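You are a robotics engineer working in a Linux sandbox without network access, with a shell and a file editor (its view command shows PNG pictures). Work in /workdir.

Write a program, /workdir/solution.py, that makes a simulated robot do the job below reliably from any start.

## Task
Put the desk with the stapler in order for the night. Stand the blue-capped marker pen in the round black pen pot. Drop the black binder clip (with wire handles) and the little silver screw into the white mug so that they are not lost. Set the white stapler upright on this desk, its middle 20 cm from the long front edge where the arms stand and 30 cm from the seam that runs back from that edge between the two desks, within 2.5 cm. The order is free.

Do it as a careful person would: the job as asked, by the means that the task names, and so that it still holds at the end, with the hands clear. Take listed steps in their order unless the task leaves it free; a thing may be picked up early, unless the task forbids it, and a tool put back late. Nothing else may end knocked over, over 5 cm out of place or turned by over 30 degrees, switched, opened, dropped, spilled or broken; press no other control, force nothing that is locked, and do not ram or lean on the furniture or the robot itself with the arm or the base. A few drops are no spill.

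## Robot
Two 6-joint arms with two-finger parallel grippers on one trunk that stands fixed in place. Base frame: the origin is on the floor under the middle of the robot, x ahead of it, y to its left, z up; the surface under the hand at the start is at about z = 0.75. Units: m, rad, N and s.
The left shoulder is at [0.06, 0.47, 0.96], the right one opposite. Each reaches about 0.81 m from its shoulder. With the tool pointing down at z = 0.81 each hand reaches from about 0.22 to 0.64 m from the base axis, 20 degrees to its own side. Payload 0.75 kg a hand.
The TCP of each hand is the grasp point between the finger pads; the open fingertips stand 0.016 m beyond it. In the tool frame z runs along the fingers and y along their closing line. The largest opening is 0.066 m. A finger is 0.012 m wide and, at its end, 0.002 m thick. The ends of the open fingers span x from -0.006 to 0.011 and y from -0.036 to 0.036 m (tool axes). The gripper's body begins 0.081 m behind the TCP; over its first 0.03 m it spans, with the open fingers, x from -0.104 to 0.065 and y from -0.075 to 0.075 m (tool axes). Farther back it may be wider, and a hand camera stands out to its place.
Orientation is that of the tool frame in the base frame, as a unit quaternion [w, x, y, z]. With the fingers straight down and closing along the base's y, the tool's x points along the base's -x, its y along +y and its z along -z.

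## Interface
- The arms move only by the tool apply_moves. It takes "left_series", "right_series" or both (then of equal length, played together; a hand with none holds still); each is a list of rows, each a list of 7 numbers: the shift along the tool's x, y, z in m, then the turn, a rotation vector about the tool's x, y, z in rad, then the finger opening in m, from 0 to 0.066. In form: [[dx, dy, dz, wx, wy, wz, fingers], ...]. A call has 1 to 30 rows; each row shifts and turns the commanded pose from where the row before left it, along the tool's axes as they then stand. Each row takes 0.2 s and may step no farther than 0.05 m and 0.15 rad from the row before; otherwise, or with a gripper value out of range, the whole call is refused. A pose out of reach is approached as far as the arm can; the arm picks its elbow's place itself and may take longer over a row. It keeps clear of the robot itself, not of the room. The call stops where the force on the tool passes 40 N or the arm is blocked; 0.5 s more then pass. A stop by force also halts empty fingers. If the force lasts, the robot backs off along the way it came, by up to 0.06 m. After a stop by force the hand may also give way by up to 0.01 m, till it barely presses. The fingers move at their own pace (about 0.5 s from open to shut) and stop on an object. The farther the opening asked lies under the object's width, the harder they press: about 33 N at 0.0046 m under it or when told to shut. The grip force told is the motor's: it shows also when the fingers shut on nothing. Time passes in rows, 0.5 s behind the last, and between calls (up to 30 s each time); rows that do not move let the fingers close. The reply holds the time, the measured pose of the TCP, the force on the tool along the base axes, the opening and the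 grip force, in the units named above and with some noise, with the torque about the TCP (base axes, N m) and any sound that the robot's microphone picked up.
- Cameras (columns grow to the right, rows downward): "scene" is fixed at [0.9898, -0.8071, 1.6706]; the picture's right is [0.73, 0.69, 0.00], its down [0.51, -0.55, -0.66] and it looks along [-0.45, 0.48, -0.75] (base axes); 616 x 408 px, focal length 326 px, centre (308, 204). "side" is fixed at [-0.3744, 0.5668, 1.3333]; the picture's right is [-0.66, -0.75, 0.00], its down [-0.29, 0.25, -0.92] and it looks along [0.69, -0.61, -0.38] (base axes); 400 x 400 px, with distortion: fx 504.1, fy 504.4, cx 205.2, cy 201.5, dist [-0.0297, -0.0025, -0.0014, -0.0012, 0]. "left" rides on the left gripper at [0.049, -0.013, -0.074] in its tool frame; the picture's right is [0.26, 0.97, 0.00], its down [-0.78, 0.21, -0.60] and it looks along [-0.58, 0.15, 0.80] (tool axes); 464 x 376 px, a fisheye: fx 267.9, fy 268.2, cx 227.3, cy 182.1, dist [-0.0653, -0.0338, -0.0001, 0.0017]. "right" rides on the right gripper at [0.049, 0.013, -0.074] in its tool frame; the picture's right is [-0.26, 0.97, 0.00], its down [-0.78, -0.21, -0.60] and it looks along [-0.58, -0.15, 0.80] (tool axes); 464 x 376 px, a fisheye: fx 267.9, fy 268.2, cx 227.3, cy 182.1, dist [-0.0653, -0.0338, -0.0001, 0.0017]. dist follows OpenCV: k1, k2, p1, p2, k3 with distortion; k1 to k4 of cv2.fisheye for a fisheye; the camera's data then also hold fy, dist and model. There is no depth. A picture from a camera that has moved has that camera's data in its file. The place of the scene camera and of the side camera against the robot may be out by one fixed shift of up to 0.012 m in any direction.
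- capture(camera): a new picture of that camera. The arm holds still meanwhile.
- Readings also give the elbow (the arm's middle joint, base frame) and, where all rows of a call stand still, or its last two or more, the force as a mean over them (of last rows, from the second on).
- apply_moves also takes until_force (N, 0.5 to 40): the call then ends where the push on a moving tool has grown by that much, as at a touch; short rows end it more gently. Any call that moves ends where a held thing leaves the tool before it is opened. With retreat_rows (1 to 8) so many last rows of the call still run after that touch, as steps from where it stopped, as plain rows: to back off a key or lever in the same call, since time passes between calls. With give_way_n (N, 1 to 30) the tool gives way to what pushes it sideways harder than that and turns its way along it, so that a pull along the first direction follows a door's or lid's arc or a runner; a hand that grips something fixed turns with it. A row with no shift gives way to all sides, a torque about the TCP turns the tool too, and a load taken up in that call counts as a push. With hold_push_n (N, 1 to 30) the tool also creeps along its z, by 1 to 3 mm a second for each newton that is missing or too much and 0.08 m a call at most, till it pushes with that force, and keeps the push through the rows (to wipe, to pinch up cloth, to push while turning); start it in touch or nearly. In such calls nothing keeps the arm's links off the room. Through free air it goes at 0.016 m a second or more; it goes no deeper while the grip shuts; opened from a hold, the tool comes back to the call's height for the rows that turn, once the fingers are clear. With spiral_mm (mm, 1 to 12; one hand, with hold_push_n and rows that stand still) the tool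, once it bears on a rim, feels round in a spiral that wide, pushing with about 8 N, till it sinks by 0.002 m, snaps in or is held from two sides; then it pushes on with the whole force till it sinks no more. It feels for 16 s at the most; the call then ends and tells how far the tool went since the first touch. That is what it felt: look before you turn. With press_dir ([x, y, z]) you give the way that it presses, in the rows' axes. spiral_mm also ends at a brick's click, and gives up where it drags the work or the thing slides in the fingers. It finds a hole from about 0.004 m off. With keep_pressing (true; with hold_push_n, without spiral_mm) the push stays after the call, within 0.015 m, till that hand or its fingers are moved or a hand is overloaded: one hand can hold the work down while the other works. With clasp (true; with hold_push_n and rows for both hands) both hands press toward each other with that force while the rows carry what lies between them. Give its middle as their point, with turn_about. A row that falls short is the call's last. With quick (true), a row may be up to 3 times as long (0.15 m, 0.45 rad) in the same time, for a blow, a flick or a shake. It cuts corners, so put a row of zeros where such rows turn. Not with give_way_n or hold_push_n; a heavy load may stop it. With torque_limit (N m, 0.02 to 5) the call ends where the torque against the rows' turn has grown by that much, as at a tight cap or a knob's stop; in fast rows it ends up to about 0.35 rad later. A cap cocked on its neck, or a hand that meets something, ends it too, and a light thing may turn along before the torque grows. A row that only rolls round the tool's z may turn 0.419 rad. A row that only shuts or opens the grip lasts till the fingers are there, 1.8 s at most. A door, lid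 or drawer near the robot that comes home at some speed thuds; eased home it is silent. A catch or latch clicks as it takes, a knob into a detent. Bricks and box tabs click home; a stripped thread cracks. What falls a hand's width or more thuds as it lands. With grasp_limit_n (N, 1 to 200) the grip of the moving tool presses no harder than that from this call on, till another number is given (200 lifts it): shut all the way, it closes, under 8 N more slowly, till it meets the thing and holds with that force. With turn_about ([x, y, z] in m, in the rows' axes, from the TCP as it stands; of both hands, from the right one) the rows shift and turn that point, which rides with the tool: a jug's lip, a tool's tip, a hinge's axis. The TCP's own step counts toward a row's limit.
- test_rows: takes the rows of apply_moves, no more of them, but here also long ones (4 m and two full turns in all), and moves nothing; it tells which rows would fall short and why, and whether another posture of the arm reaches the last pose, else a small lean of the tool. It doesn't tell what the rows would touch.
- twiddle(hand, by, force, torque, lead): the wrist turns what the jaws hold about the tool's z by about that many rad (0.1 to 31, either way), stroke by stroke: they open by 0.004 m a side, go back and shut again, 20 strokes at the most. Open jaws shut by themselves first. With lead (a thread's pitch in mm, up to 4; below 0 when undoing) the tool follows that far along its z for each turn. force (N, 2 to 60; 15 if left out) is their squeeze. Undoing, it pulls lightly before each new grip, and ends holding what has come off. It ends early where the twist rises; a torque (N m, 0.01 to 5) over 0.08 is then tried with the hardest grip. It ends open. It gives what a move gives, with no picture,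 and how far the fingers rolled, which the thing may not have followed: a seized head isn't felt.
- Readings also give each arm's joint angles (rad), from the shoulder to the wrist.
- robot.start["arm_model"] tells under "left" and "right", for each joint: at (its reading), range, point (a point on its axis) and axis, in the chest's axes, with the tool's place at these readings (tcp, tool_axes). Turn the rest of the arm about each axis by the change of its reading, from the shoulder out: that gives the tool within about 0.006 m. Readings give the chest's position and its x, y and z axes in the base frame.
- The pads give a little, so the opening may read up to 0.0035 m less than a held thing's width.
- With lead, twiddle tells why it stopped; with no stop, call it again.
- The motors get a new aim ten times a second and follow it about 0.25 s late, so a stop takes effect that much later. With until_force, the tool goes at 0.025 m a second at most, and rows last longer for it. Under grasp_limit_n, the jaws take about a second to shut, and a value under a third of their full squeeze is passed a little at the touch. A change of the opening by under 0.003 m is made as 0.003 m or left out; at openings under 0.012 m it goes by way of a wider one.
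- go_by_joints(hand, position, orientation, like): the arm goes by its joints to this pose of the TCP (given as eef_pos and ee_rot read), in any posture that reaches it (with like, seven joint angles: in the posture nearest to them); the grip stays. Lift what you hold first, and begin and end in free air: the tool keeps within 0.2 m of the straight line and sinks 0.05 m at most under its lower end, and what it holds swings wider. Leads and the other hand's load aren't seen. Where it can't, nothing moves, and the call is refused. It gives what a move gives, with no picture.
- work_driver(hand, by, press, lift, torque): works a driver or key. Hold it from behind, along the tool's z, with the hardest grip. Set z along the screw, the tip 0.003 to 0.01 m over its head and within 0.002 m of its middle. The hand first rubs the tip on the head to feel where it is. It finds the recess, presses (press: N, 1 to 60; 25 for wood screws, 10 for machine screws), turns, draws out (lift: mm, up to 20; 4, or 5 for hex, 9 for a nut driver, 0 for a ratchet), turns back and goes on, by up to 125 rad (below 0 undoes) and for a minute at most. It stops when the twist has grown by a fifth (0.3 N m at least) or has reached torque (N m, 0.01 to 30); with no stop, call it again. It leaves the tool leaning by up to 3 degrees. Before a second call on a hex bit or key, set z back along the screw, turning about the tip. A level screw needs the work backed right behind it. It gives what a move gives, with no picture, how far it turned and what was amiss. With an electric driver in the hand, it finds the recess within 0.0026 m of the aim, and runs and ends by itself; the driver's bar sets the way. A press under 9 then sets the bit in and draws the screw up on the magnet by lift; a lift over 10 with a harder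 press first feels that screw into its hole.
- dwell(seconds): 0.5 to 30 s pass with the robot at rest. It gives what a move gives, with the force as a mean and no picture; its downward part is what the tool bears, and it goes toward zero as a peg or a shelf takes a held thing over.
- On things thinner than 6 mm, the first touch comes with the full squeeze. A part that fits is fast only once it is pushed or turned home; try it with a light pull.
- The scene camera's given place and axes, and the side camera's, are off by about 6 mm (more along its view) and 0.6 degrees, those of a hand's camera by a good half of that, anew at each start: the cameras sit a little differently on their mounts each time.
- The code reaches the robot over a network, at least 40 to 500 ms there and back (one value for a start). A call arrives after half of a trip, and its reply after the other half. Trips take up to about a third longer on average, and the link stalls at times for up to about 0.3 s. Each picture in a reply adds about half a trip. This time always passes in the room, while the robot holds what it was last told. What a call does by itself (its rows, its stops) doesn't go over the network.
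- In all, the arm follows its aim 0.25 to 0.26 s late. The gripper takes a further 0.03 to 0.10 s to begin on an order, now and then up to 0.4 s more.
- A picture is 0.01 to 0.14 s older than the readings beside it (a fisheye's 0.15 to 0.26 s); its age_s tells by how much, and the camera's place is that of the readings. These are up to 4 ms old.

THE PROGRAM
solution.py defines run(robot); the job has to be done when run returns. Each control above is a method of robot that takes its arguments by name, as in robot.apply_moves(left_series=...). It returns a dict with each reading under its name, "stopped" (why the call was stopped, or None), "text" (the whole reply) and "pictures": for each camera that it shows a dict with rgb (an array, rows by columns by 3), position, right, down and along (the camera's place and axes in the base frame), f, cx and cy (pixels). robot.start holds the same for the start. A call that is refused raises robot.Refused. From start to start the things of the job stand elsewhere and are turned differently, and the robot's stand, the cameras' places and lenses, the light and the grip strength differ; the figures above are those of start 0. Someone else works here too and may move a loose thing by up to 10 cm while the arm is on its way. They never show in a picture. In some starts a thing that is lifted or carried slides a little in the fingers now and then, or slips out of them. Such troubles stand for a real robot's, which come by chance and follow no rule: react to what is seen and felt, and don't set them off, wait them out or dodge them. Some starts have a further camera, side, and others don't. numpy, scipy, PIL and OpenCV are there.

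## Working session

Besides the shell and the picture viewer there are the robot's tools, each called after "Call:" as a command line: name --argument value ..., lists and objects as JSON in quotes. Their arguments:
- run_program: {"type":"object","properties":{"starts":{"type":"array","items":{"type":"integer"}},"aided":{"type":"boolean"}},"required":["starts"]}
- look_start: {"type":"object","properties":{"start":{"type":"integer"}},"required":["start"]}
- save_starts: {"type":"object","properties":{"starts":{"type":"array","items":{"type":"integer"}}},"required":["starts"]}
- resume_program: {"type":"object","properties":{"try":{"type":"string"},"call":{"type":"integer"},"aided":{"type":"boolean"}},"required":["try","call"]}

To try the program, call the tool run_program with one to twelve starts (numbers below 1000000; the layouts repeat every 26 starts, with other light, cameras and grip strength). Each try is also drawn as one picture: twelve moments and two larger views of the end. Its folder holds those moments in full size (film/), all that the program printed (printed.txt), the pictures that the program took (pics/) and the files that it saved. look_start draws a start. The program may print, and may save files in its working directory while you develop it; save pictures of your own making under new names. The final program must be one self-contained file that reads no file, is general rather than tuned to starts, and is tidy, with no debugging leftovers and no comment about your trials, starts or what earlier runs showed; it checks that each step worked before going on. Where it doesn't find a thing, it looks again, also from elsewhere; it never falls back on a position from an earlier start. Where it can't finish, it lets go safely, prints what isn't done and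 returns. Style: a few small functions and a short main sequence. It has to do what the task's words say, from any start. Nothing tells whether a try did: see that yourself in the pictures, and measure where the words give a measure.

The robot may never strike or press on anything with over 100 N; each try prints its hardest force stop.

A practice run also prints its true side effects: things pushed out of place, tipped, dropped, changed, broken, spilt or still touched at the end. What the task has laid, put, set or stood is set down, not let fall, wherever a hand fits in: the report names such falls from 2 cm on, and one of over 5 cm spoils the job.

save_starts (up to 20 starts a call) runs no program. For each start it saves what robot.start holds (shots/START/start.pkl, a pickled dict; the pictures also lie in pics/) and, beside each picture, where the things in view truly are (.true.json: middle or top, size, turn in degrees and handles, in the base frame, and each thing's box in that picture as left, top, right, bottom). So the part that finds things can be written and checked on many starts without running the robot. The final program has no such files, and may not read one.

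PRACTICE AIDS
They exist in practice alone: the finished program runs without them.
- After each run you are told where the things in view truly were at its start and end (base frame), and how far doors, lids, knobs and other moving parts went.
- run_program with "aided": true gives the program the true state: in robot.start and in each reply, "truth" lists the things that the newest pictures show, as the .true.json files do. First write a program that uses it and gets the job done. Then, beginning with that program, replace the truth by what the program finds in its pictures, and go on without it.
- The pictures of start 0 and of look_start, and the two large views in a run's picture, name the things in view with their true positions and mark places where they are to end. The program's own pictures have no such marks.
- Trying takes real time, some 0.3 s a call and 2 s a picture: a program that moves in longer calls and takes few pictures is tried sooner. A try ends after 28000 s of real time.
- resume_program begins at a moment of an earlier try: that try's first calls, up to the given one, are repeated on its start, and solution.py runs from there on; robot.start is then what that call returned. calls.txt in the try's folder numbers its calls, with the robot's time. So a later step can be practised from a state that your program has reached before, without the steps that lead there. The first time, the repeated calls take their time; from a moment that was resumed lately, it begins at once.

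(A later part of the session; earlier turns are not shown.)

View /workdir/runs/048_start344/film.png

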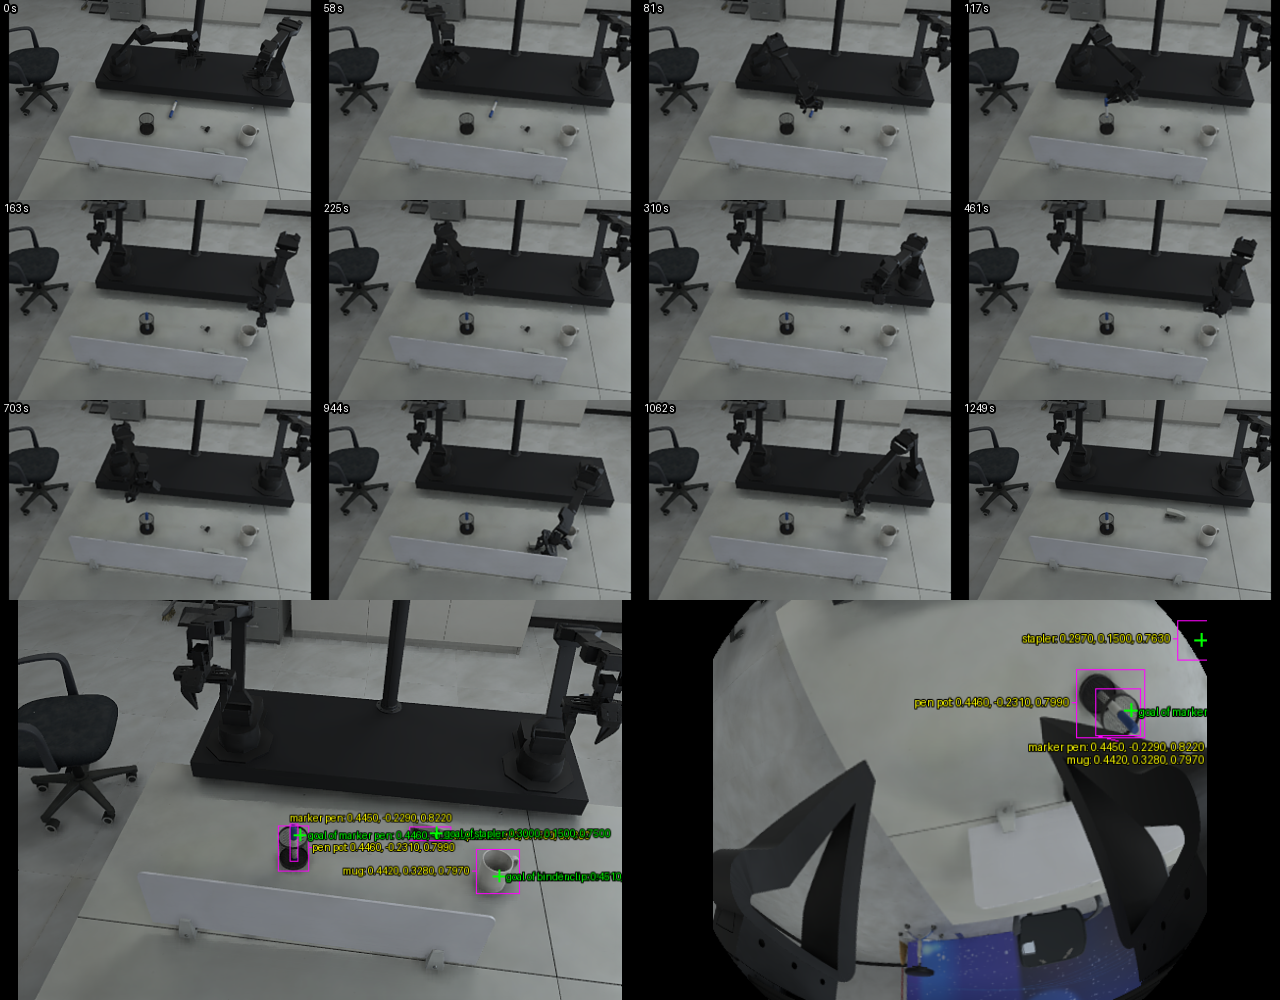

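```bash
cd /workdir && ls runs/048_start344 && ls runs/048_start344/pics | wc -l && cat runs/048_start344/printed.txt && sed -n 1,420p solution.py
```

```text
calls.txt
film
film.png
pics
printed.txt
solution.py
440
the screw is not in the fingers (opening 0.003 m)
the fingers came down on something
the screw is not where it was
the screw is not in the fingers (opening 0.003 m)
the screw is not where it was
the screw was not found
the fingers came down on something
the screw was not found
Not done: the screw was not seen in its place.
"""Tidy the desk: pen into the pot, screw and clip into the mug, stapler onto its spot.

The hand cameras survey the desk. Its straight edges calibrate the arms, its seams give the stapler's spot, and the
things are found by fitting their outlines. Each thing is then seen from close up, grasped, delivered and checked in a
new picture. A step that fails raises Retry; the thing is then sought again and the step is planned anew.
"""
import itertools
from collections import namedtuple
from contextlib import suppress

import cv2
import numpy as np
from scipy.ndimage import gaussian_filter1d, maximum_filter, minimum_filter
from scipy.spatial.transform import Rotation

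DESK, DESK_DEPTH = 0.75, 0.614  # the desk top's height, and its size from the front edge to the back seam
FROM_FRONT, FROM_SEAM = 0.20, 0.30  # the stapler's spot
UP = np.array([0.0, 0.0, 1.0])
DOWN = np.diag([-1.0, 1.0, -1.0])  # the tool's axes with the fingers straight down
OPEN = 0.066
PAD = np.array([0.005, 0.0, 0.008])  # where the fingertips hold a thing, in the tool's frame
PARK = np.array([0.0, -0.5, 1.8, 0.0, 1.75, 0.0])  # the joint angles of an arm that is out of the way


class Retry(Exception):
    """A step did not work out."""


class Lost(Retry):
    """A thing was not found anywhere."""


# ---------------------------------------------------------------- geometry

def turn(axes, *angles):
    angles = np.stack(np.broadcast_arrays(*angles), -1)
    return Rotation.from_euler(axes, angles.reshape(-1, len(axes))).as_matrix().reshape(*angles.shape[:-1], 3, 3)


def inverse(rot):
    return np.swapaxes(rot, -1, -2)


def blend(first, last, shares):
    """Orientations on the shortest turn from one to another."""
    whole = Rotation.from_matrix(first.T @ last).as_rotvec()
    return first @ Rotation.from_rotvec(np.outer(shares, whole)).as_matrix()


def wrap(angle):
    return (angle + np.pi) % (2 * np.pi) - np.pi


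def grid(*ranges):
    return np.stack(np.meshgrid(*ranges, indexing="ij"), -1).reshape(-1, len(ranges))


def apart(pose, other):
    return np.linalg.norm(pose[:2] - other[:2])


def leaning(poses):
    return poses.shape[-1] > 3


def placed(points, poses):
    """A thing's own points in the base frame, for poses (x, y, yaw) on the desk; a leaning pen also has a pitch."""
    if leaning(poses):
        x, y, *angles = np.moveaxis(poses, -1, 0)
        rots = turn("ZYX"[:len(angles)], *angles)
        middle = np.stack([x, y, DESK + 0.007 + 0.066 * abs(rots[..., 2, 0])], -1)
        return middle[..., None, :] + (points - 0.009 * UP) @ inverse(rots)
    cos, sin = np.cos(poses[..., 2:]), np.sin(poses[..., 2:])
    x, y, z = np.moveaxis(points, -1, 0)
    x, y = poses[..., :1] + cos * x - sin * y, poses[..., 1:2] + sin * x + cos * y
    return np.stack(np.broadcast_arrays(x, y, z + DESK), -1)


def distance(points, blocks):
    """From each point to the nearest block (x, y, yaw, half length, half width, rounding, bottom, top)."""
    def join(a, b):
        return np.hypot(a.clip(0), b.clip(0)) + np.maximum(a, b).clip(None, 0)
    x, y, yaw, length, width, rounding, bottom, top = np.transpose(blocks)
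    dx, dy, z = points[..., :1] - x, points[..., 1:2] - y, points[..., 2:]
    flat = join(abs(dx * np.cos(yaw) + dy * np.sin(yaw)) - length, abs(dy * np.cos(yaw) - dx * np.sin(yaw)) - width)
    return join(flat - rounding, np.maximum(z - top, bottom - z)).min(-1)


def climb(score, start, step, rounds=8):
    """Pattern search for the top of a vectorised score."""
    moves = np.unique(grid(*[(0, -1, 1)] * len(start)) * step, axis=0)
    for k in range(rounds):
        tries = start + moves * 0.7 ** k
        values = score(tries)
        start = tries[values.argmax()]
    return start, values.max()


# ---------------------------------------------------------------- pictures

# One finger of a shut hand, in the tool's frame: the outline of its tip, and the corners of its hull.
TIP_OUTLINE = np.array([[0.0157, 0.0155, -0.015], [0.010, 0, 0.016], [0, 0, 0.016], [-0.0123, 0.003, -0.020]])
FINGER = np.array([[x, y, z] for x, z, thick in ((0.010, 0.016, 0.002), (0, 0.016, 0.002), (0.028, -0.048, 0.027),
                                                 (0.031, -0.07, 0.03), (-0.024, -0.058, 0.025), (-0.024, -0.08, 0.04))
                   for y in (0, thick)])


def sample(image, pixels):
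    flat = np.asarray(pixels, np.float32).reshape(-1, 2)
    folded = np.resize(flat, (len(flat) // 1024 + 1, 1024, 2))
    values = cv2.remap(image, folded, None, cv2.INTER_LINEAR, borderValue=np.nan)
    return values.ravel()[:len(flat)].reshape(pixels.shape[:-1])


class View:
    """A hand camera's picture, with the camera's corrected place and the fingers masked out."""

    def __init__(self, arm, picture):
        self.arm, self.picture = arm, picture
        self.joints, self.opening, self.load = arm.read_joints(), arm.width(), arm.load
        rgb = cv2.GaussianBlur(picture["rgb"].astype(np.float32), (0, 0), 0.8) + 8
        self.grey, self.blue = np.log(rgb.mean(2)), np.log(rgb[..., 2] / rgb[..., 0])
        self.place()

    def lens(self, rays):
        x, y, z = np.moveaxis(rays.astype(np.float32), -1, 0)
        radius = np.sqrt(x * x + y * y) + 1e-9
        angle = np.minimum(np.arctan2(radius, z), 1.3)
        scale = angle * np.polyval(np.float32([*self.picture["dist"][::-1], 1]), angle * angle) / radius
        f, fy, cx, cy = (float(self.picture[key]) for key in ("f", "fy", "cx", "cy"))
        return np.stack([x * scale * f + cx, y * scale * fy + cy], -1)

    def tool_pixels(self, points):
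        return self.lens((points - self.arm.mount) @ self.arm.camera_axes.T)

    def pixels(self, points):
        return self.lens((points - self.eye) @ self.axes.T)

    def read(self, layer, points):
        """The layer's values where points of the base frame show; NaN where they are hidden."""
        return sample(self.layers[layer], self.pixels(points))

    def place(self):
        """Work out the camera's place and the masked layers from the arm's present calibration."""
        arm = self.arm
        position, rot, _ = arm.forward(self.joints + arm.slack)
        self.eye, self.axes = position + rot @ arm.mount, arm.camera_axes @ rot.T
        rows, columns = np.indices(self.grey.shape)
        hidden = (np.hypot(columns - self.picture["cx"], rows - self.picture["cy"]) > 228).astype(np.uint8)
        bodies = [(FINGER + [0, self.opening / 2, 0]) * [1, side, 1] for side in (-1, 1)]
        if len(self.load):
            bulk = self.load[self.load[:, 3] == self.load[:, 3].max()]
            bodies.append((bulk[:, None, :3] + bulk[:, None, 3:] * 1.3 * np.r_[np.eye(3), -np.eye(3)]).reshape(-1, 3))
        for corners in bodies:
            edges = self.tool_pixels(np.linspace(corners[:, None], corners[None], 7).reshape(-1, 3))
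            cv2.fillConvexPoly(hidden, cv2.convexHull(edges.astype(np.int32)), 1)
        self.clear = cv2.dilate(hidden, np.ones((7, 7))) == 0
        busy = np.log(cv2.GaussianBlur(np.hypot(*np.gradient(self.grey)), (0, 0), 1.0) + 0.02)
        self.layers = {name: np.where(self.clear, layer, np.nan).astype(np.float32)
                       for name, layer in (("grey", self.grey), ("blue", self.blue), ("busy", busy))}

    def straight_edges(self, size=640, focal=230):
        """For each straight edge the normal (tool axes) of its plane through the camera, as long as the edge."""
        rays = np.c_[grid(range(size), range(size))[:, ::-1] - size / 2, np.full(size * size, focal)]
        flat = np.nan_to_num(np.exp(sample(self.grey - np.median(self.grey[self.clear]), self.lens(rays))))
        flat = np.clip(flat * 140, 0, 255).astype(np.uint8).reshape(size, size)
        lines = cv2.createLineSegmentDetector(quant=1.0).detect(flat)[0]
        ends = np.insert(np.zeros((0, 2, 2)) if lines is None else lines.reshape(-1, 2, 2) - size / 2, 2, focal, -1)
        ends /= np.linalg.norm(ends, axis=-1, keepdims=True)
        seen = np.isfinite(sample(self.layers["grey"], self.lens(np.linspace(ends[:, 0], ends[:, 1], 7)))).mean(0)
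        normals = np.cross(ends[:, 0], ends[:, 1])
        return normals[(seen > 0.7) & (np.linalg.norm(normals, axis=1) > 0.08)] @ self.arm.camera_axes


def fit_mount(views):
    """Where the camera sits on the hand, from the outline of the fingertips."""
    view, grey = views[0], np.max([v.grey for v in views], 0)
    points = np.linspace(TIP_OUTLINE[:-1], TIP_OUTLINE[1:], 12)[1:-1].reshape(-1, 3) + [0, view.opening / 2, 0]
    along = np.tile(np.diff(TIP_OUTLINE, axis=0), (10, 1))
    points, along = np.r_[points, points * [1, -1, 1]], np.r_[along, along * [-1, 1, -1]]
    tangent = view.tool_pixels(points + along * 0.01) - view.tool_pixels(points)
    inward = tangent[:, ::-1] * [1, -1] / np.linalg.norm(tangent, axis=1, keepdims=True)

    def contrast(shifts):
        at = view.tool_pixels(points - shifts[:, None])
        return sum(np.tanh(sample(grey, at - w * inward) - sample(grey, at + w * inward)).mean(1) for w in (1.5, 4))
    shifts = grid(*[np.linspace(-0.009, 0.009, 13)] * 3)
    return view.arm.mount + climb(contrast, shifts[contrast(shifts).argmax()], 0.001)[0]


def fit_slack(views):
    """The offsets of the joints that make the room's straight edges run along the base axes.

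    Those of the wrist are sought. The TCP lies about where it is read, so the waist's goes against the forearm's."""
    edges = [view.straight_edges() for view in views]
    spread = np.c_[np.diag([-0.3, 0, 0]), np.eye(3)]

    def squareness(slacks, width):
        total = -10 * (slacks ** 2).sum(1)
        for view, normals in zip(views, edges):
            length = np.linalg.norm(normals, axis=1)
            rots = view.arm.forward(view.joints + slacks @ spread)[1]
            askew = np.abs(rots @ normals.T).min(1) / length
            total += np.exp(-(askew / width) ** 2) @ length
        return total
    slacks = grid(*[np.linspace(-0.12, 0.12, 13)] * 3)
    rough = slacks[squareness(slacks, 0.03).argmax()]
    return climb(lambda tries: squareness(tries, 0.015), rough, 0.01, 10)[0] @ spread


def find_seam(views, axis, across, along):
    """Where a thin dark line crosses this axis of the desk."""
    offsets = np.arange(*across, 0.001)
    points = np.insert(grid(offsets, np.linspace(*along, 40))[:, [axis, 1 - axis]], 2, DESK, 1)
    aside, votes = np.eye(3)[axis] * 0.006, 0
    for view in views:
        before, on, behind = (view.read("grey", points + side * aside) for side in (-1, 0, 1))
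        depth = np.minimum(before, behind) - on
        votes += np.nan_to_num(np.tanh(depth / 0.15)).clip(0) / np.linalg.norm(points - view.eye, axis=1) ** 3
    votes = gaussian_filter1d(votes.reshape(len(offsets), -1).sum(1), 4)
    if votes.max() < 2.5 * np.median(votes):
        raise Retry("the seams between the desks were not found")
    return offsets[votes.argmax()]


# ---------------------------------------------------------------- the things

Cue = namedtuple("Cue", "layer contrast spots outward margins")


def cue(layer, contrast, corners, high, low):
    """The layer is higher, by about contrast or more, at a margin high outside an outline than at a margin low.

    The corners (x, y, top, foot) give one half of the outline, from the rear to the front. It is seen at the height
    foot where its side faces the camera, elsewhere at the height top."""
    corners = np.array(corners, float)
    spots = np.linspace(corners[:-1], corners[1:], 7)[1::2].reshape(-1, 4)
    outward = np.tile(np.diff(corners, axis=0)[:, [1, 0]] * [-1, 1], (3, 1))
    outward /= np.linalg.norm(outward, axis=1, keepdims=True)
    return Cue(layer, contrast, np.r_[spots, spots * [1, -1, 1, 1]], np.r_[outward, outward * [1, -1]], (high, low))


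def ring(layer, contrast, height, high, low):
    """The layer is higher on a circle of radius high than on one of radius low."""
    angles = np.arange(24) * np.pi / 12
    outward = np.c_[np.cos(angles), np.sin(angles)]
    return Cue(layer, contrast, np.tile([0, 0, height, height], (24, 1)), outward, (high, low))


def arc(y, radius, span, count):
    """Points round the y axis, on both sides of the top."""
    angles = np.linspace(-span, span, count)
    return np.c_[radius * np.sin(angles), [y] * count, radius * np.cos(angles)]


CAP = [(0.019, 0, 0.02, 0.02), (0.019, 0.009, 0.011, 0.008), (0.067, 0.009, 0.011, 0.007), (0.067, 0, 0.018, 0)]
BARREL = [(-0.06, 0, 0.02, 0.02), (-0.06, 0.0085, 0.01, 0.009), (0.019, 0.0085, 0.01, 0.009), (0.019, 0, 0.02, 0.02)]
JAWS = [(-0.01, 0, 0.016, 0), (-0.01, 0.016, 0.016, 0), (0.009, 0.016, 0.009, 0.005), (0.009, 0.006, 0.009, 0.005)]
WIRES = [(0.016, 0.006, 0.005, 0.005), (0.037, 0.006, 0.005, 0.005), (0.037, 0, 0.005, 0.005)]
LID = [(-0.06, 0, 0.029, 0.029), (-0.06, 0.014, 0.029, 0.029), (-0.03, 0.014, 0.041, 0.041), (0, 0.014, 0.05, 0.05),
       (0.052, 0.014, 0.059, 0.059), (0.052, 0, 0.059, 0.059)]
BLUE_EDGES = [(-0.067, 1), (-0.06, -1), (0.019, 1), (0.067, -1)]  # where along the pen blue begins (1) and ends (-1)
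END_ON = 0.62  # the angle from the fingers' line within which a held pen hides its own far end
HANDLE = [(0.047, 0.006, 0.083, 0.083), (0.062, 0.006, 0.081, 0.081), (0.075, 0.006, 0.066, 0.066)]
SCREW_EDGES = [arc(-0.0053, 0.0054, np.pi, 25), arc(-0.003, 0.0059, 1, 11), arc(0.0056, 0.0027, 1.3, 5),
               *[np.linspace([x, 0.001, 0], [x, 0.0056, 0], 6) for x in (-0.0027, 0.0027)]]
CUES = {
    "pen": [cue("blue", 0.4, CAP, -0.003, 0.004), cue("blue", 0.4, CAP, -0.007, 0.008),
            cue("grey", 0.1, BARREL, -0.004, 0.003)],
    "clip": [cue("grey", 0.5, JAWS, 0.003, -0.003), cue("grey", 0.7, JAWS, 0.011, -0.006),
             cue("grey", 0.1, WIRES, 0.007, -0.001)],
    "screw": [ring("busy", 1.0, 0.006, 0.0055, 0.013), ring("busy", 1.0, 0.006, 0.004, 0.018)],
    "stapler": [cue("grey", 0.06, LID, -0.002, 0.002), cue("grey", 0.12, LID, -0.006, 0.006)],
    "mug": [ring("grey", 0.15, 0.095, 0.037, 0.032), ring("grey", 0.3, 0.095, 0.037, 0.02)],
    "handle": [cue("grey", 0.15, HANDLE, -0.004, 0.005)],
    "pot": [ring("grey", 0.4, 0.096, 0.045, 0.038), ring("grey", 0.6, 0.004, 0.046, 0.032)],
}
CUES["far screw"] = [*CUES["screw"], ring("grey", 0.04, 0.002, 0.016, 0.007)]  # its shadow tells it from a speck
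THINGS = ("pot", "mug", "stapler", "pen", "clip", "screw")
ROUND = ("screw", "far screw", "mug", "pot")
# The scores from which a thing counts as found in several pictures, and from which nothing else looks like it.
SURE = {"pen": 0.4, "clip": 0.3, "screw": 0.2, "stapler": 0.3, "mug": 0.4, "pot": 0.2}
UNMISTAKABLE = 0.62
PITCHES = np.radians([-62, -50, -38, -26, 26, 38, 50, 62])  # at which a fallen pen may lean on something


def likeness(view, name, poses):
    """How well the picture agrees with the thing at each pose (x, y, yaw), and how far that counts."""
    sight = view.eye - placed(np.zeros((1, 3)), poses)[:, 0]
    eye = placed(sight[:, None], poses[:, :3] * [0, 0, -1])[..., :2]
    scores, shown = [], []
    if leaning(poses):  # the pen is round, so its outline is rolled to face the camera
        x, y, z = np.einsum("ni,nij->jn", sight, turn("ZY", *poses.T[2:]))
        poses, eye = np.c_[poses, np.arctan2(-y, z)], np.c_[x, 0 * y][:, None]
    for layer, contrast, spots, outward, margins in CUES[name]:
        heights = np.where(((eye - spots[:, :2]) * outward).sum(-1) > 0, spots[:, 3], spots[:, 2])
        probes = (np.dstack(np.broadcast_arrays(*(spots[:, :2] + margin * outward).T, heights)) for margin in margins)
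        high, low = (view.read(layer, placed(points, poses)) for points in probes)
        votes = np.tanh((high - low) / contrast)
        count = np.isfinite(votes).sum(1).clip(1)
        mean = np.nansum(votes, 1) / count
        scatter = np.sqrt(np.nansum((votes - mean[:, None]) ** 2, 1) / count)
        scores.append(mean - (1.3 if "screw" in name else 0.6) * scatter)
        shown.append(count / len(spots))
    nearness = np.minimum(0.35 / np.linalg.norm(sight, axis=1), 1) ** 3
    return np.mean(scores, 0), np.clip((np.min(shown, 0) - 0.25) / 0.5, 0, 1) * nearness


def find(views, name, low, high, turns):
    """The poses between two corners, at about these turns, that the pictures agree with best, with their scores."""
    step = 0.003 if name in ROUND else 0.006
    spots = np.stack(np.meshgrid(*map(np.arange, low, high, (step, step)), indexing="ij"), -1)
    total, weights = np.zeros((2, len(turns)) + spots.shape[:2])
    slop = 3 if len(views) > 1 else 1
    for view in views:
        sight = np.insert(spots, 2, DESK + CUES[name][0].spots[:, 2].mean(), -1) - view.eye
        near = np.linalg.norm(sight, axis=-1) < np.minimum(sight @ view.axes[2] / 0.6, 0.6)
        for k, angles in enumerate(turns):
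            score, weight = np.zeros((2,) + near.shape)
            score[near], weight[near] = likeness(view, name, np.c_[spots[near], np.tile(angles, (near.sum(), 1))])
            total[k] += maximum_filter(score * weight, slop)
            weights[k] += maximum_filter(weight, slop)
    scores, found = total / (weights + 0.3), []
    for _ in range(12 if len(views) > 1 else 4):
        k, i, j = np.unravel_index(scores.argmax(), scores.shape)
        same = (np.cos(turns[:, 0] - turns[k, 0]) > 0.8) & (turns[:, 1:] == turns[k, 1:]).all(1)
        scores[same, max(i - 3, 0):i + 4, max(j - 3, 0):j + 4] = -1
        found.append(refine(views, name, np.r_[spots[i, j], turns[k]]))
    return found


def refine(views, name, start):
    """Fit the thing in each picture by itself, from this pose on; the mean pose and score."""
    fits = [(start, 0, 0.1)]
    step = [0.006 if name == "pot" else 0.003] * 2 + [0.1 * (name not in ROUND)] + [0.05] * leaning(start)
    for view in views:
        if likeness(view, name, start[None])[1][0] > 0.1:
            pose, score = climb(lambda poses: likeness(view, name, poses)[0], start, step)
            fits.append((pose, score, likeness(view, name, pose[None])[1][0]))
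    poses, scores, weights = map(np.array, zip(*fits))
    return np.average(poses, 0, weights * scores.clip(0.01) ** 2), np.average(scores, 0, weights)


def find_handle(views, mug):
    poses = grid(mug[:1], mug[1:2], np.arange(-np.pi, np.pi, 0.05))
    votes = sum(np.prod(likeness(view, "handle", poses), 0) for view in views)
    return poses[gaussian_filter1d(votes, 2, mode="wrap").argmax(), 2]


def fit_screw(view, place, yaws):
    """How the screw lies near this place: so that the picture's sharp edges run along its head and its shank.

    It may also stand on its head, so the place is corrected only halfway."""
    poses = grid(*(middle + np.linspace(-0.0035, 0.0035, 15) for middle in place[:2]), yaws)
    pieces = np.hstack([(edge[:-1], edge[1:]) for edge in SCREW_EDGES]) @ turn("X", 0.345) + 0.0045 * UP
    first, last = (view.pixels(placed(ends, poses)) for ends in pieces)
    sharp = view.grey - cv2.GaussianBlur(view.grey, (0, 0), 1.5)
    down, right = (sample(slope, (first + last) / 2) for slope in np.gradient(sharp))
    slopes = (right + 1j * down) * np.exp(-1j * np.angle((last - first) @ [1, 1j]))
    best = poses[((abs(slopes.imag) - 1.6 * abs(slopes.real)) / (abs(slopes) + 0.02)).mean(1).argmax()]
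    return np.r_[(place[:2] + best[:2]) / 2, best[2]]


def fit_stapler(view, pose):
    """Where across this pose the stapler stands, with a score. White on white, only parts of its long edges show."""
    x, _, z, _ = np.linspace(LID[1:-2], LID[2:-1], 11)[1::2].reshape(-1, 4).T
    y = np.arange(-62, 63) / 1000
    shades = view.read("grey", placed(np.dstack(np.broadcast_arrays(x, y[:, None], z)), pose))
    steps = np.tanh((shades[6:] - shades[:-6]) / 0.1)
    rise, fall = (np.nansum(votes.clip(0), 1) / (np.isfinite(votes).sum(1) + 2) for votes in (steps, -steps))
    scores = gaussian_filter1d(np.minimum(rise[:-28], fall[28:]), 1)
    middle = np.array([[0, y[17:-17][scores.argmax()], 0]])
    return np.r_[placed(middle, pose)[0, :2], pose[2]], scores.max()


# ---------------------------------------------------------------- the arms

# The gripper's body and one finger as balls (x, y, z, radius) in the tool's frame.
BODY = np.array([[0, y, -0.097, 0.02] for y in (-0.057, -0.02, 0.02, 0.057)] +
                [[0.047, 0, -0.087, 0.027], [-0.085, 0, -0.112, 0.028], [-0.05, 0, -0.12, 0.03],
                 [0, 0, -0.135, 0.042], [0, 0, -0.19, 0.042]])
FINGER_BALLS = np.concatenate([np.linspace([0.008, 0.001, 0.012, 0.003], [0.017, 0.013, -0.06, 0.013], 5),
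                               np.linspace([0.002, 0.001, 0.012, 0.003], [-0.013, 0.013, -0.06, 0.012], 5)])
NO_LOAD = np.zeros((0, 4))
CRANK = np.arctan(0.2)  # the angle by which the upper arm is cranked
STRETCHED = 0.9  # the elbow angle below which the arm is near full stretch
AT_EASE = 0.03  # how far short of full stretch the arm moves freely
TALL_THINGS = (0.5, 0, 0, 0.5, 0.7, 0, DESK, DESK + 0.1)  # a block round all that may stand on the desk
# How far each joint's aim has to lead it, either way; for the shoulder per metre of reach.
TRAIL = np.array([[-3, -95, -15, -4, -4, -4], [3, -8, 3, 4, 5, 4]]) / 1000


class Arm:
    """One arm. Its joint angles and poses are the readings, corrected by what pictures and touches have shown."""

    def __init__(self, robot, name):
        self.robot, self.name, self.reading = robot, name, robot.start
        model, picture = robot.start["arm_model"][name], robot.start["pictures"][name]
        shoulder, elbow, wrist = np.array(model["point"])[[1, 3, 5]]
        self.side = np.sign(shoulder[1])
        self.signs = np.where([1, 0, 0, 1, 0, 1], np.sign(model["axis"][0][2]), 1)
        self.shoulder = shoulder + robot.start["chest position"]
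        self.links = np.linalg.norm(np.diff([shoulder, elbow, wrist, model["tcp"]], axis=0), axis=1)
        self.limits = np.delete(model["range"], 2, 0).T
        self.limits[0, 4] = 0.15
        self.slack, self.shift, self.fingers, self.load = np.zeros(6), np.zeros(3), OPEN, NO_LOAD
        self.aim, self.stalls = self.read_joints(), 0
        position, rot = self.pose()
        self.mount = rot.T @ (picture["position"] - position)
        self.camera_axes = np.array([picture[key] for key in ("right", "down", "along")]) @ rot

    def read_joints(self):
        return np.delete(self.reading[self.name + "_joint angles"], 2)

    def joints(self):
        return self.read_joints() + self.slack

    def width(self):
        return self.reading[self.name + "_grip_width"]
```

```bash
cd /workdir && sed -n 420,790p solution.py
```

```text
    def pose(self):
        return self.forward(self.joints())[:2]

    def calibrate(self, slack):
        """Take on the joints' offsets; with the tool straight down over the desk they leave the TCP as read."""
        usual = self.solve(np.array([0.42, 0.3 * self.side, 0.85]), DOWN)[0]
        self.slack, self.shift = slack, np.zeros(3)
        self.shift = self.forward(usual)[0] - self.forward(usual + self.slack)[0]

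    def forward(self, joints):
        """The tool's pose at these joint angles, and the elbow's place."""
        q = np.moveaxis(joints * self.signs, -1, 0)
        elbow = self.shoulder + self.shift + self.links[0] * turn("ZY", q[0], q[1] + CRANK)[..., 2]
        forearm = turn("ZY", q[0], q[1] + q[2])
        rot = forearm @ turn("ZYZ", *q[3:])
        return elbow + self.links[1] * forearm[..., 2] + self.links[2] * rot[..., 2], rot, elbow

    def solve(self, position, rot, reserve=0.007):
        """The joint angles nearest to these poses, and their room to the limits (rad; below 0: out of reach)."""
        upper, fore, hand = self.links
        x, y, z = np.moveaxis(position - hand * rot[..., 2] - self.shoulder - self.shift, -1, 0)
        reach = np.sqrt(x * x + y * y + z * z)
        spare = upper + fore - reserve - reach
        span = reach + spare.clip(None, 0)
        bend = np.arccos(np.clip((span ** 2 - upper ** 2 - fore ** 2) / (2 * upper * fore), -1, 1))
        waist = np.arctan2(y, x)
        lift = np.arctan2(np.hypot(x, y), z) - np.arctan2(fore * np.sin(bend), upper + fore * np.cos(bend))
        m = inverse(turn("ZY", waist, lift + bend)) @ rot
        wrist = (np.arctan2(m[..., 1, 2], m[..., 0, 2]), np.arccos(m[..., 2, 2].clip(-1, 1)),
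                 np.arctan2(m[..., 2, 1], -m[..., 2, 0]))
        joints = np.stack([waist, lift - CRANK, bend + CRANK, *wrist], -1) * self.signs
        low, high = self.limits + self.slack + [[0.06], [-0.06]]
        return joints.clip(low, high), np.minimum(np.minimum(joints - low, high - joints).min(-1), spare * 5)

    def clearance(self, joints, blocks, opening, load, at_work=False):
        """The gap from the arm and its load to the blocks and the desk, which fingers and load may touch at work."""
        position, rot, elbow = self.forward(joints)
        fingers = FINGER_BALLS + [0, opening / 2, 0, 0]
        balls = np.r_[BODY, fingers, fingers * [1, -1, 1, 1], load]
        points = position[..., None, :] + balls[:, :3] @ inverse(rot)
        forearm = np.linspace(elbow, position - self.links[2] * rot[..., 2], 5, axis=-2)
        points, radii = np.concatenate([forearm, points], -2), np.r_[[0.04] * 5, balls[:, 3]]
        above = (points[..., 2] - DESK - radii)[..., :5 + len(BODY) if at_work else None]
        return np.minimum((distance(points, blocks) - radii).min(-1), above.min(-1))

    def leeway(self, joints, opening):
        """The gap to where the robot, going by its readings, stops the arm short of its own base plate."""
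        plate = STAND[0] + np.r_[self.shift[:2], 0, 0, 0, 0, self.shift[2], self.shift[2]]
        return self.clearance(joints - self.slack, [plate], opening, NO_LOAD, at_work=True) + 0.002

    def line(self, position, rot):
        """The joint angles along the straight way from here to a pose."""
        start, start_rot = self.pose()
        angle = Rotation.from_matrix(start_rot.T @ rot).magnitude()
        count = int(min(14, max(np.linalg.norm(position - start) / 0.02, angle / 0.1))) + 2
        return self.solve(np.linspace(start, position, count), blend(start_rot, rot, np.linspace(0, 1, count)))[0]

    def aims(self, path):
        """The readings to aim at to follow a path: how far a soft joint trails its aim depends on its direction."""
        aims, lead = [self.aim], self.aim - self.read_joints()
        for joints, step in zip(path[1:], np.diff(path, axis=0)):
            reach = apart(self.forward(joints)[0], self.shoulder)
            lead = (lead + 20 * step).clip(*TRAIL * [1, reach, 1, 1, 1, 1])
            aims.append(joints - self.slack + lead)
        return np.array(aims)

    def arrived(self, reply, aim):
        """Take in a move's reply. False where it is to be repeated: near full stretch, friction alone can stop it."""
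        before, self.reading, stopped = self.pose()[0], reply, reply["stopped"]
        stall = 1 if np.linalg.norm(self.pose()[0] - before) < 0.005 else 0.2
        self.aim, self.stalls = (self.read_joints(), self.stalls + stall) if stopped else (aim, 0)
        if stopped and not ("force" in stopped and self.joints()[2] < STRETCHED and self.stalls < 5):
            raise Retry(f"the {self.name} arm was stopped: {stopped}")
        return not stopped

    def trace(self, aims, **options):
        """Move through these aims, one row from each to the next; whether the arm arrived."""
        positions, rots, _ = self.forward(np.array(aims))
        shifts = np.einsum("nij,ni->nj", rots[:-1], np.diff(positions, axis=0))
        turns = Rotation.from_matrix(inverse(rots[:-1]) @ rots[1:]).as_rotvec()
        rows = np.c_[shifts, turns, [self.fingers] * len(turns)].round(7).tolist()
        try:
            return self.arrived(self.robot.apply_moves(**{self.name + "_series": rows}, **options), aims[-1])
        except self.robot.Refused as refusal:
            raise Retry(f"a move was refused: {refusal}")

    def grip(self, opening, **options):
        self.fingers = min(opening, OPEN)
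        while not self.trace([self.aim] * 4, **options):
            pass

    def reach(self, position, rot):
        """Go straight to a pose; what is still missing."""
        while True:
            aims = self.aims(self.line(position, rot))
            if self.trace(np.insert(aims, range(1, len(aims)), (aims[:-1] + aims[1:]) / 2, 0)):
                return position - self.pose()[0]

    def jump(self, aim):
        """Go by the joints to where they read like this; in rows where the robot finds no way by itself."""
        position, rot, _ = self.forward(aim)
        goal = dict(hand=self.name, position=(position - self.shift).tolist(), like=np.insert(aim, 2, 0).tolist(),
                    orientation=np.roll(Rotation.from_matrix(rot).as_quat(), 1).tolist())
        while True:
            try:
                there = self.arrived(self.robot.go_by_joints(**goal), aim)
            except self.robot.Refused:
                there = self.trace(np.linspace(self.aim, aim, 31))
            if there:
                return

    def glide(self, position, rot, within=0.004):
        """Go straight to a pose, and make up for what the soft joints leave over."""
        bias = np.zeros(3)
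        for _ in range(4):
            missing = self.reach(position + bias, rot) - bias
            if np.linalg.norm(missing) < within:
                break
            bias = (bias + missing).clip(-0.01, 0.01)

    def feel(self, position, rot, step=0.003):
        """Creep straight down to a pose; True where something bore the tool up or held it back on the way."""
        start, bias = self.pose()[0], np.zeros(3)
        length = np.linalg.norm(position - start)
        way = (position - start) / length
        for target in np.linspace(start, position, int(length / step) + 2)[1:]:
            missing = self.reach(target + bias, rot) - bias
            push = self.reading[self.name + "_force"][2]
            if push > 12 or missing @ way > (0.005 if push > 6 else 0.025):
                self.reach(*self.pose())
                return True
            bias = (bias + 0.4 * (missing - way * (missing @ way))).clip(-0.005, 0.005)
        return False

    def swing(self, goal, blocks):
        """Go by the joints: up till there is room above all that may stand on the desk, across, and down."""
        ends = np.array([self.joints(), goal])
        positions, rots, _ = self.forward(ends)
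        routes = []
        for level in np.arange(0.9, 1.2, 0.025):
            low = positions[:, 2] < level - 0.015
            vias = self.solve(np.c_[positions[:, :2], [level] * 2], rots, AT_EASE)[0]
            route = np.array([ends[0], *np.where(low[:, None], vias, ends), ends[1]])
            legs = np.linspace(route[:-1], route[1:], 30, axis=1)
            rise, sink = self.clearance(legs[::2], blocks, self.width(), self.load)
            across = self.clearance(legs[1], [*blocks, TALL_THINGS], self.width(), self.load)
            gaps = across.min() - 0.03, rise.min() - min(rise[0], 0.02) + 0.01, sink.min() - min(sink[-1], 0.02) + 0.01
            routes.append((min(*gaps, 0), route[1:][[low[0], True, low[1]]]))
        for stop in max(routes, key=lambda pair: pair[0])[1]:
            count = int(abs(stop - self.joints()).max() / 1.3) + 2
            for aim in self.aims(np.linspace(self.joints(), stop, count))[1:]:
                self.jump(aim)

    def carry(self, position, rot, blocks):
        """Take a load to a pose: low, by the shortest clear way round what stands on the desk, or else over it."""
        start, start_rot = self.pose()
        vias = (start + position) / 2 + grid(*[np.linspace(-0.2, 0.2, 11)] * 2, [0, 0.02, 0.05])
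        points = np.hstack([np.linspace(start, vias, 12, False, axis=1), np.linspace(vias, position, 13, axis=1)])
        rots = blend(start_rot, rot, np.linspace(0, 1, 25))
        paths, room = self.solve(points, rots)
        gaps = self.clearance(paths, blocks, self.width(), self.load, at_work=True)
        out, left = np.linalg.norm(points - start, axis=-1), np.linalg.norm(points - position, axis=-1)
        needed = np.minimum(gaps[:, :1] + 0.2 * out, gaps[:, -1:] + 0.2 * left).clip(None, 0.035) - 0.005
        clear = ((room > 0) & (gaps > needed)).all(1) & (abs(np.diff(paths, axis=1)).max((1, 2)) < 0.2)
        if clear.any():
            self.reach(vias[np.where(clear, (out ** 2 + left ** 2)[:, 12], np.inf).argmin()], rots[12])
            self.reach(position, rot)
        else:
            self.swing(paths[0, -1], blocks)

    def look(self):
        return View(self, self.robot.capture(camera=self.name)["pictures"][self.name])


# ---------------------------------------------------------------- the desk

# Where a hand takes pictures of its half of the desk (x, y, yaw), and how far aside of there in later rounds.
SURVEY = ((0.28, 0.36, -45), (0.39, 0.20, 0), (0.48, 0.38, -45),
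          (0.48, 0.30, -90), (0.40, 0.40, -135), (0.39, 0.12, -135))
ASIDES = (0, 0.035, 0.07)
SIGHT = np.array([-0.21, 0.0, 0.978])  # a line of sight past the fingers, in the tool's axes
# The things as blocks (x, half length, half width, rounding, height) in their own frames.
SOLIDS = {"pen": [(0, 0.058, 0, 0.01, 0.02)], "clip": [(0, 0.01, 0.016, 0, 0.017), (0.027, 0.016, 0.006, 0, 0.01)],
          "screw": [(0, 0, 0, 0.008, 0.013)], "stapler": [(0, 0.059, 0.016, 0, 0.06)],
          "pot": [(0, 0, 0, 0.04, 0.098)], "mug": [(0, 0, 0, 0.04, 0.095), (0.05, 0.017, 0, 0.013, 0.085)]}
POT_WITH_PEN = [(0, 0, 0, 0.05, 0.135)]
# The robot's own base plate and shoulders, and the space to keep out of till the desk has been seen.
STAND = [(-0.1, 0, 0, 0.29, 0.6, 0, 0.80, 0.85), *[(0.06, y, 0, 0, 0, 0.12, 0.85, 1.0) for y in (-0.47, 0.47)]]
UNEXPLORED = [(0.5, 0, 0, 0.5, 0.7, 0, DESK, 0.87), (0.8, 0, 0, 0.13, 0.7, 0, DESK, 0.97)]


class Desk:
    """What is known of the desk: its seams and the pose (x, y, yaw) of each thing on it."""

    def __init__(self, robot):
        self.arms = [Arm(robot, name) for name in ("left", "right")]
        self.back, self.seam, self.at, self.misses, self.tried = None, None, {}, [], []

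    def goal(self):
        return np.array([self.back - DESK_DEPTH + FROM_FRONT, self.seam - FROM_SEAM])

    def blocks(self, *without):
        """All that an arm has to keep clear of."""
        if self.back is None:
            return [*STAND, *UNEXPLORED]
        partition = (self.back - 0.008, self.seam - 0.58, 0, 0.018, 0.41, 0, DESK, 0.975)
        clutter = (self.back, self.seam - 0.60, 0, 0.086, 0.35, 0, DESK, 0.82)
        solids = SOLIDS if "pen" in (*self.at, *without) else {**SOLIDS, "pot": POT_WITH_PEN}
        things = [(*placed(np.array([[x, 0, 0]]), pose)[0, :2], pose[2], *size, DESK, DESK + height)
                  for name, pose in self.at.items() if name not in without for x, *size, height in solids[name]]
        return [*STAND, partition, clutter, *things]

    def park(self, arm):
        if abs(arm.joints() - PARK).max() > 0.2:
            arm.swing(PARK, self.blocks())

    def use(self, arm):
        """Make way for this arm."""
        self.park(self.arms[1 - self.arms.index(arm)])

    def survey(self, arm, aside=0.0):
        """Pictures of this arm's half of the desk from above."""
        self.use(arm)
        side, views = arm.side, []
        for x, y, yaw in SURVEY:
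            rot = turn("ZY", side * (np.radians(yaw) - aside * 10), 0.35) @ DOWN
            with suppress(Retry):
                arm.swing(arm.solve(np.array([x, side * (y + aside), 1.04]), rot)[0], self.blocks())
            views.append(arm.look())
        return views

    def explore(self, aside):
        """Calibrate both hands, and find the seams and the things."""
        views = []
        for arm in self.arms:
            own = self.survey(arm, aside)
            arm.mount = fit_mount(own)
            for view in own:
                view.place()
            arm.calibrate(fit_slack(own))
            for view in own:
                view.place()
            views += own
        self.seam = find_seam(views, 1, (0.25, 0.65), (0.25, 0.9))
        self.back = find_seam(views, 0, (0.6, 0.95), (self.seam - 0.15, self.seam + 0.15))
        for name in THINGS:
            self.locate(name, views)
        self.measure_seams()

    def measure_seams(self):
        """Look at the seams from straight above, where the hand's errors matter least."""
        arm, views = self.arms[0], []
        self.use(arm)
        crossing, beside_goal = (self.back - 0.04, self.seam, 2.6, 0.7), (self.goal()[0], self.seam - 0.02, -1.57, 0.3)
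        for x, y, yaw, tilt in (crossing, beside_goal):
            arm.swing(arm.solve(np.array([x, y, 0.91]), turn("ZY", yaw, tilt) @ DOWN, AT_EASE)[0], self.blocks())
            views.append(arm.look())
        self.seam = find_seam(views, 1, (self.seam - 0.04, self.seam + 0.04), (0.25, self.back))
        self.back = find_seam(views, 0, (self.back - 0.04, self.back + 0.04), (self.seam - 0.12, self.seam + 0.12))

    def locate(self, name, views, within=None):
        """Find a thing in these pictures, anywhere or within a distance of its known place; True if it is there."""
        known, close = self.at.get(name), len(views) == 1
        low, high = (0.15, -0.45), (self.back - 0.09, self.seam + 0.15)
        if within:
            low, high = known[:2] - within, known[:2] + within + 0.001
        yaws = known[2] + np.arange(-1, 2) * np.pi / 12 if close else np.arange(24) * np.pi / 12
        turns = np.zeros((1, 1)) if name in ROUND else grid(yaws, *known[3:, None]) if close else grid(yaws)
        found = find(views, "far screw" if name == "screw" and not close else name, low, high, turns)
        best, score = max(found, key=lambda pair: pair[1])
        if name == "pen" and not close and score < UNMISTAKABLE:
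            found += find(views, name, best[:2] - 0.1, best[:2] + 0.1, grid(yaws, PITCHES))
        found = [(pose, score - (0 if close else self.doubt(name, pose, score))) for pose, score in found]
        pose, score = max(found, key=lambda pair: pair[1])
        if name == "mug":
            pose[2] = known[2] if close else find_handle(views, pose)
        there = score > (0.12 + 10 * apart(pose, known) if close else SURE[name])
        if there:
            self.at[name] = pose
        elif within:
            self.misses.append((name, known))
        return there

    def doubt(self, name, pose, score):
        """What speaks against a find: something else stands or looks alike there, or it was sought there in vain."""
        taken = distance(np.r_[pose[:2], DESK + 0.005], self.blocks(name)) < 0.005
        alike = pose[0] > self.back - 0.12 or abs(pose[1] - self.seam) < 0.012
        in_vain = sum(missed == name and apart(place, pose) < 0.03 for missed, place in self.misses)
        return (taken + 0.3 * alike) * (name in GRIPS) + 0.15 * in_vain * (score < UNMISTAKABLE)

    def lookouts(self, arm, name, away, lean, like):
        """Joint angles, near to like and apart from each other, at which the camera sees a thing past the fingers."""
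        rots = turn("ZY", *grid(np.arange(24) * np.pi / 12, np.arange(-1.2, 1.0, 0.2)).T) @ DOWN
        eyes = np.r_[self.at[name][:2], DESK] - away * rots @ SIGHT
        joints, room = arm.solve(eyes - rots @ arm.mount, rots)
        gap = arm.clearance(joints, self.blocks(), OPEN, arm.load)
        costs = 4 * abs(np.arccos((-rots[:, 2] @ SIGHT).clip(-1, 1)) - lean) + 0.15 * abs(joints - like).sum(1)
        costs += 8 * (0.25 - room).clip(0) + 100 * (0.04 - gap).clip(0)
        while True:
            best = costs.argmin()
            yield joints[best]
            costs += 3 * (1 - np.linalg.norm(eyes - eyes[best], axis=1) / 0.2).clip(0)

    def inspect(self, arm, name):
        """Find a thing in pictures of its surroundings from three sides, or else by a search."""
        self.use(arm)
        views = []
        for joints in itertools.islice(self.lookouts(arm, name, 0.35, 0.45, arm.joints()), 3):
            arm.swing(joints, self.blocks())
            views.append(arm.look())
        if not self.locate(name, views, 0.12):
            self.search(name)

    def search(self, name):
        """Look for a thing all over the desk, and again from other places; note where the others are now."""
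        self.at.pop(name, None)
        for aside in ASIDES:
            views = [view for arm in self.arms for view in self.survey(arm, aside)]
            for other in THINGS:
                if other == name or other in self.at:
                    self.locate(other, views)
            if name in self.at:
                return
        raise Lost(f"the {name} was not found")


# ---------------------------------------------------------------- planning

# Where a thing may be grasped (own frame), the opening before and the widths when held, the degrees by which the
# closing line may be skewed (with their costs) or rolled, and the thing's container.
Grip = namedtuple("Grip", "points opening widths skews rolls home")
GRIPS = {
    "pen": Grip([(x, 0, 0.009) for x in (0.046, -0.046, 0)], 0.045, (0.012, 0.024), {0: 0, 12: 3}, (0, 10), "pot"),
    "screw": Grip([(0, 0, 0.006)], 0.032, (0.003, 0.015), {0: 0, 15: 0.5, 30: 2, 60: 3, 90: 1.5}, (0, 10), "mug"),
    "clip": Grip([(-0.002, 0, 0.007)], 0.054, (0.008, 0.04), {0: 0, 12: 0.6, 24: 3, 36: 6, 48: 9}, (0, 10), "mug"),
    "stapler": Grip([(-0.010, 0, 0.013)], 0.052, (0.022, 0.037), {0: 0, 8: 0.4, 16: 2}, (0, 8, 16, 22), None),
}
GENTLY, FIRMLY = 12, 200  # limits of the grip force; a hard squeeze can shoot the screw out of the fingers
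Hold = namedtuple("Hold", "arm point rot")  # the pads' place and the tool's axes in the held thing's frame
Move = namedtuple("Move", "cost stops rot planned")  # the tool's stops and axes for a thing at the planned pose
Plan = namedtuple("Plan", "cost hold grasp spot")  # with a spot, the thing is set down there for a second grasp
AWKWARD = 5  # the cost from which it pays to take a thing later, or in two grasps


def tip_height(rot, opening):
    """How far the lowest corner of the fingertips lies above the TCP."""
    return (rot[..., 2, :] @ grid((0, 0.01), (-opening / 2, opening / 2), [0.016]).T).min(-1)


def load_of(name, hold):
    """The held thing as balls (x, y, z, radius) in the tool's frame."""
    balls = np.array([[x + along, 0, height / 2, max(width + rounding, 0.4 * height)]
                      for x, length, width, rounding, height in SOLIDS[name]
                      for along in np.linspace(-length, length, 7) * (1 - 0.7 * min(width / (length + 1e-9), 1))])
    return np.c_[(balls[:, :3] - hold.point) @ hold.rot + PAD, balls[:, 3]]


def cheapest(arm, costs, stops, rots, planned, blocks, opening, load=NO_LOAD):
    """Of several ways, each a row of stops with one orientation, the cheapest that has room; None if none has."""
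    joints, room = arm.solve(stops, rots[:, None])
    able = (room.min(1) > 0) & (np.ptp(joints, axis=1).max(1) < 1)
    if not able.any():
        return None
    gap = arm.clearance(joints[able], blocks, opening, load, at_work=True)
    gap = np.minimum(gap, arm.leeway(joints[able], opening)).min(1)
    costs = costs[able] + 0.03 * abs(joints[able, 0] - arm.joints()).sum(1)
    costs += np.interp(gap, [-0.012, -0.001, 0, 0.025], [20, 10, 1.5, 0], left=np.inf)
    costs += np.interp(room[able].min(1), [0, 0.04, 0.25], [5, 0.6, 0])
    best = costs.argmin()
    return Move(costs[best], stops[able][best], rots[able][best], planned) if costs[best] < np.inf else None
```

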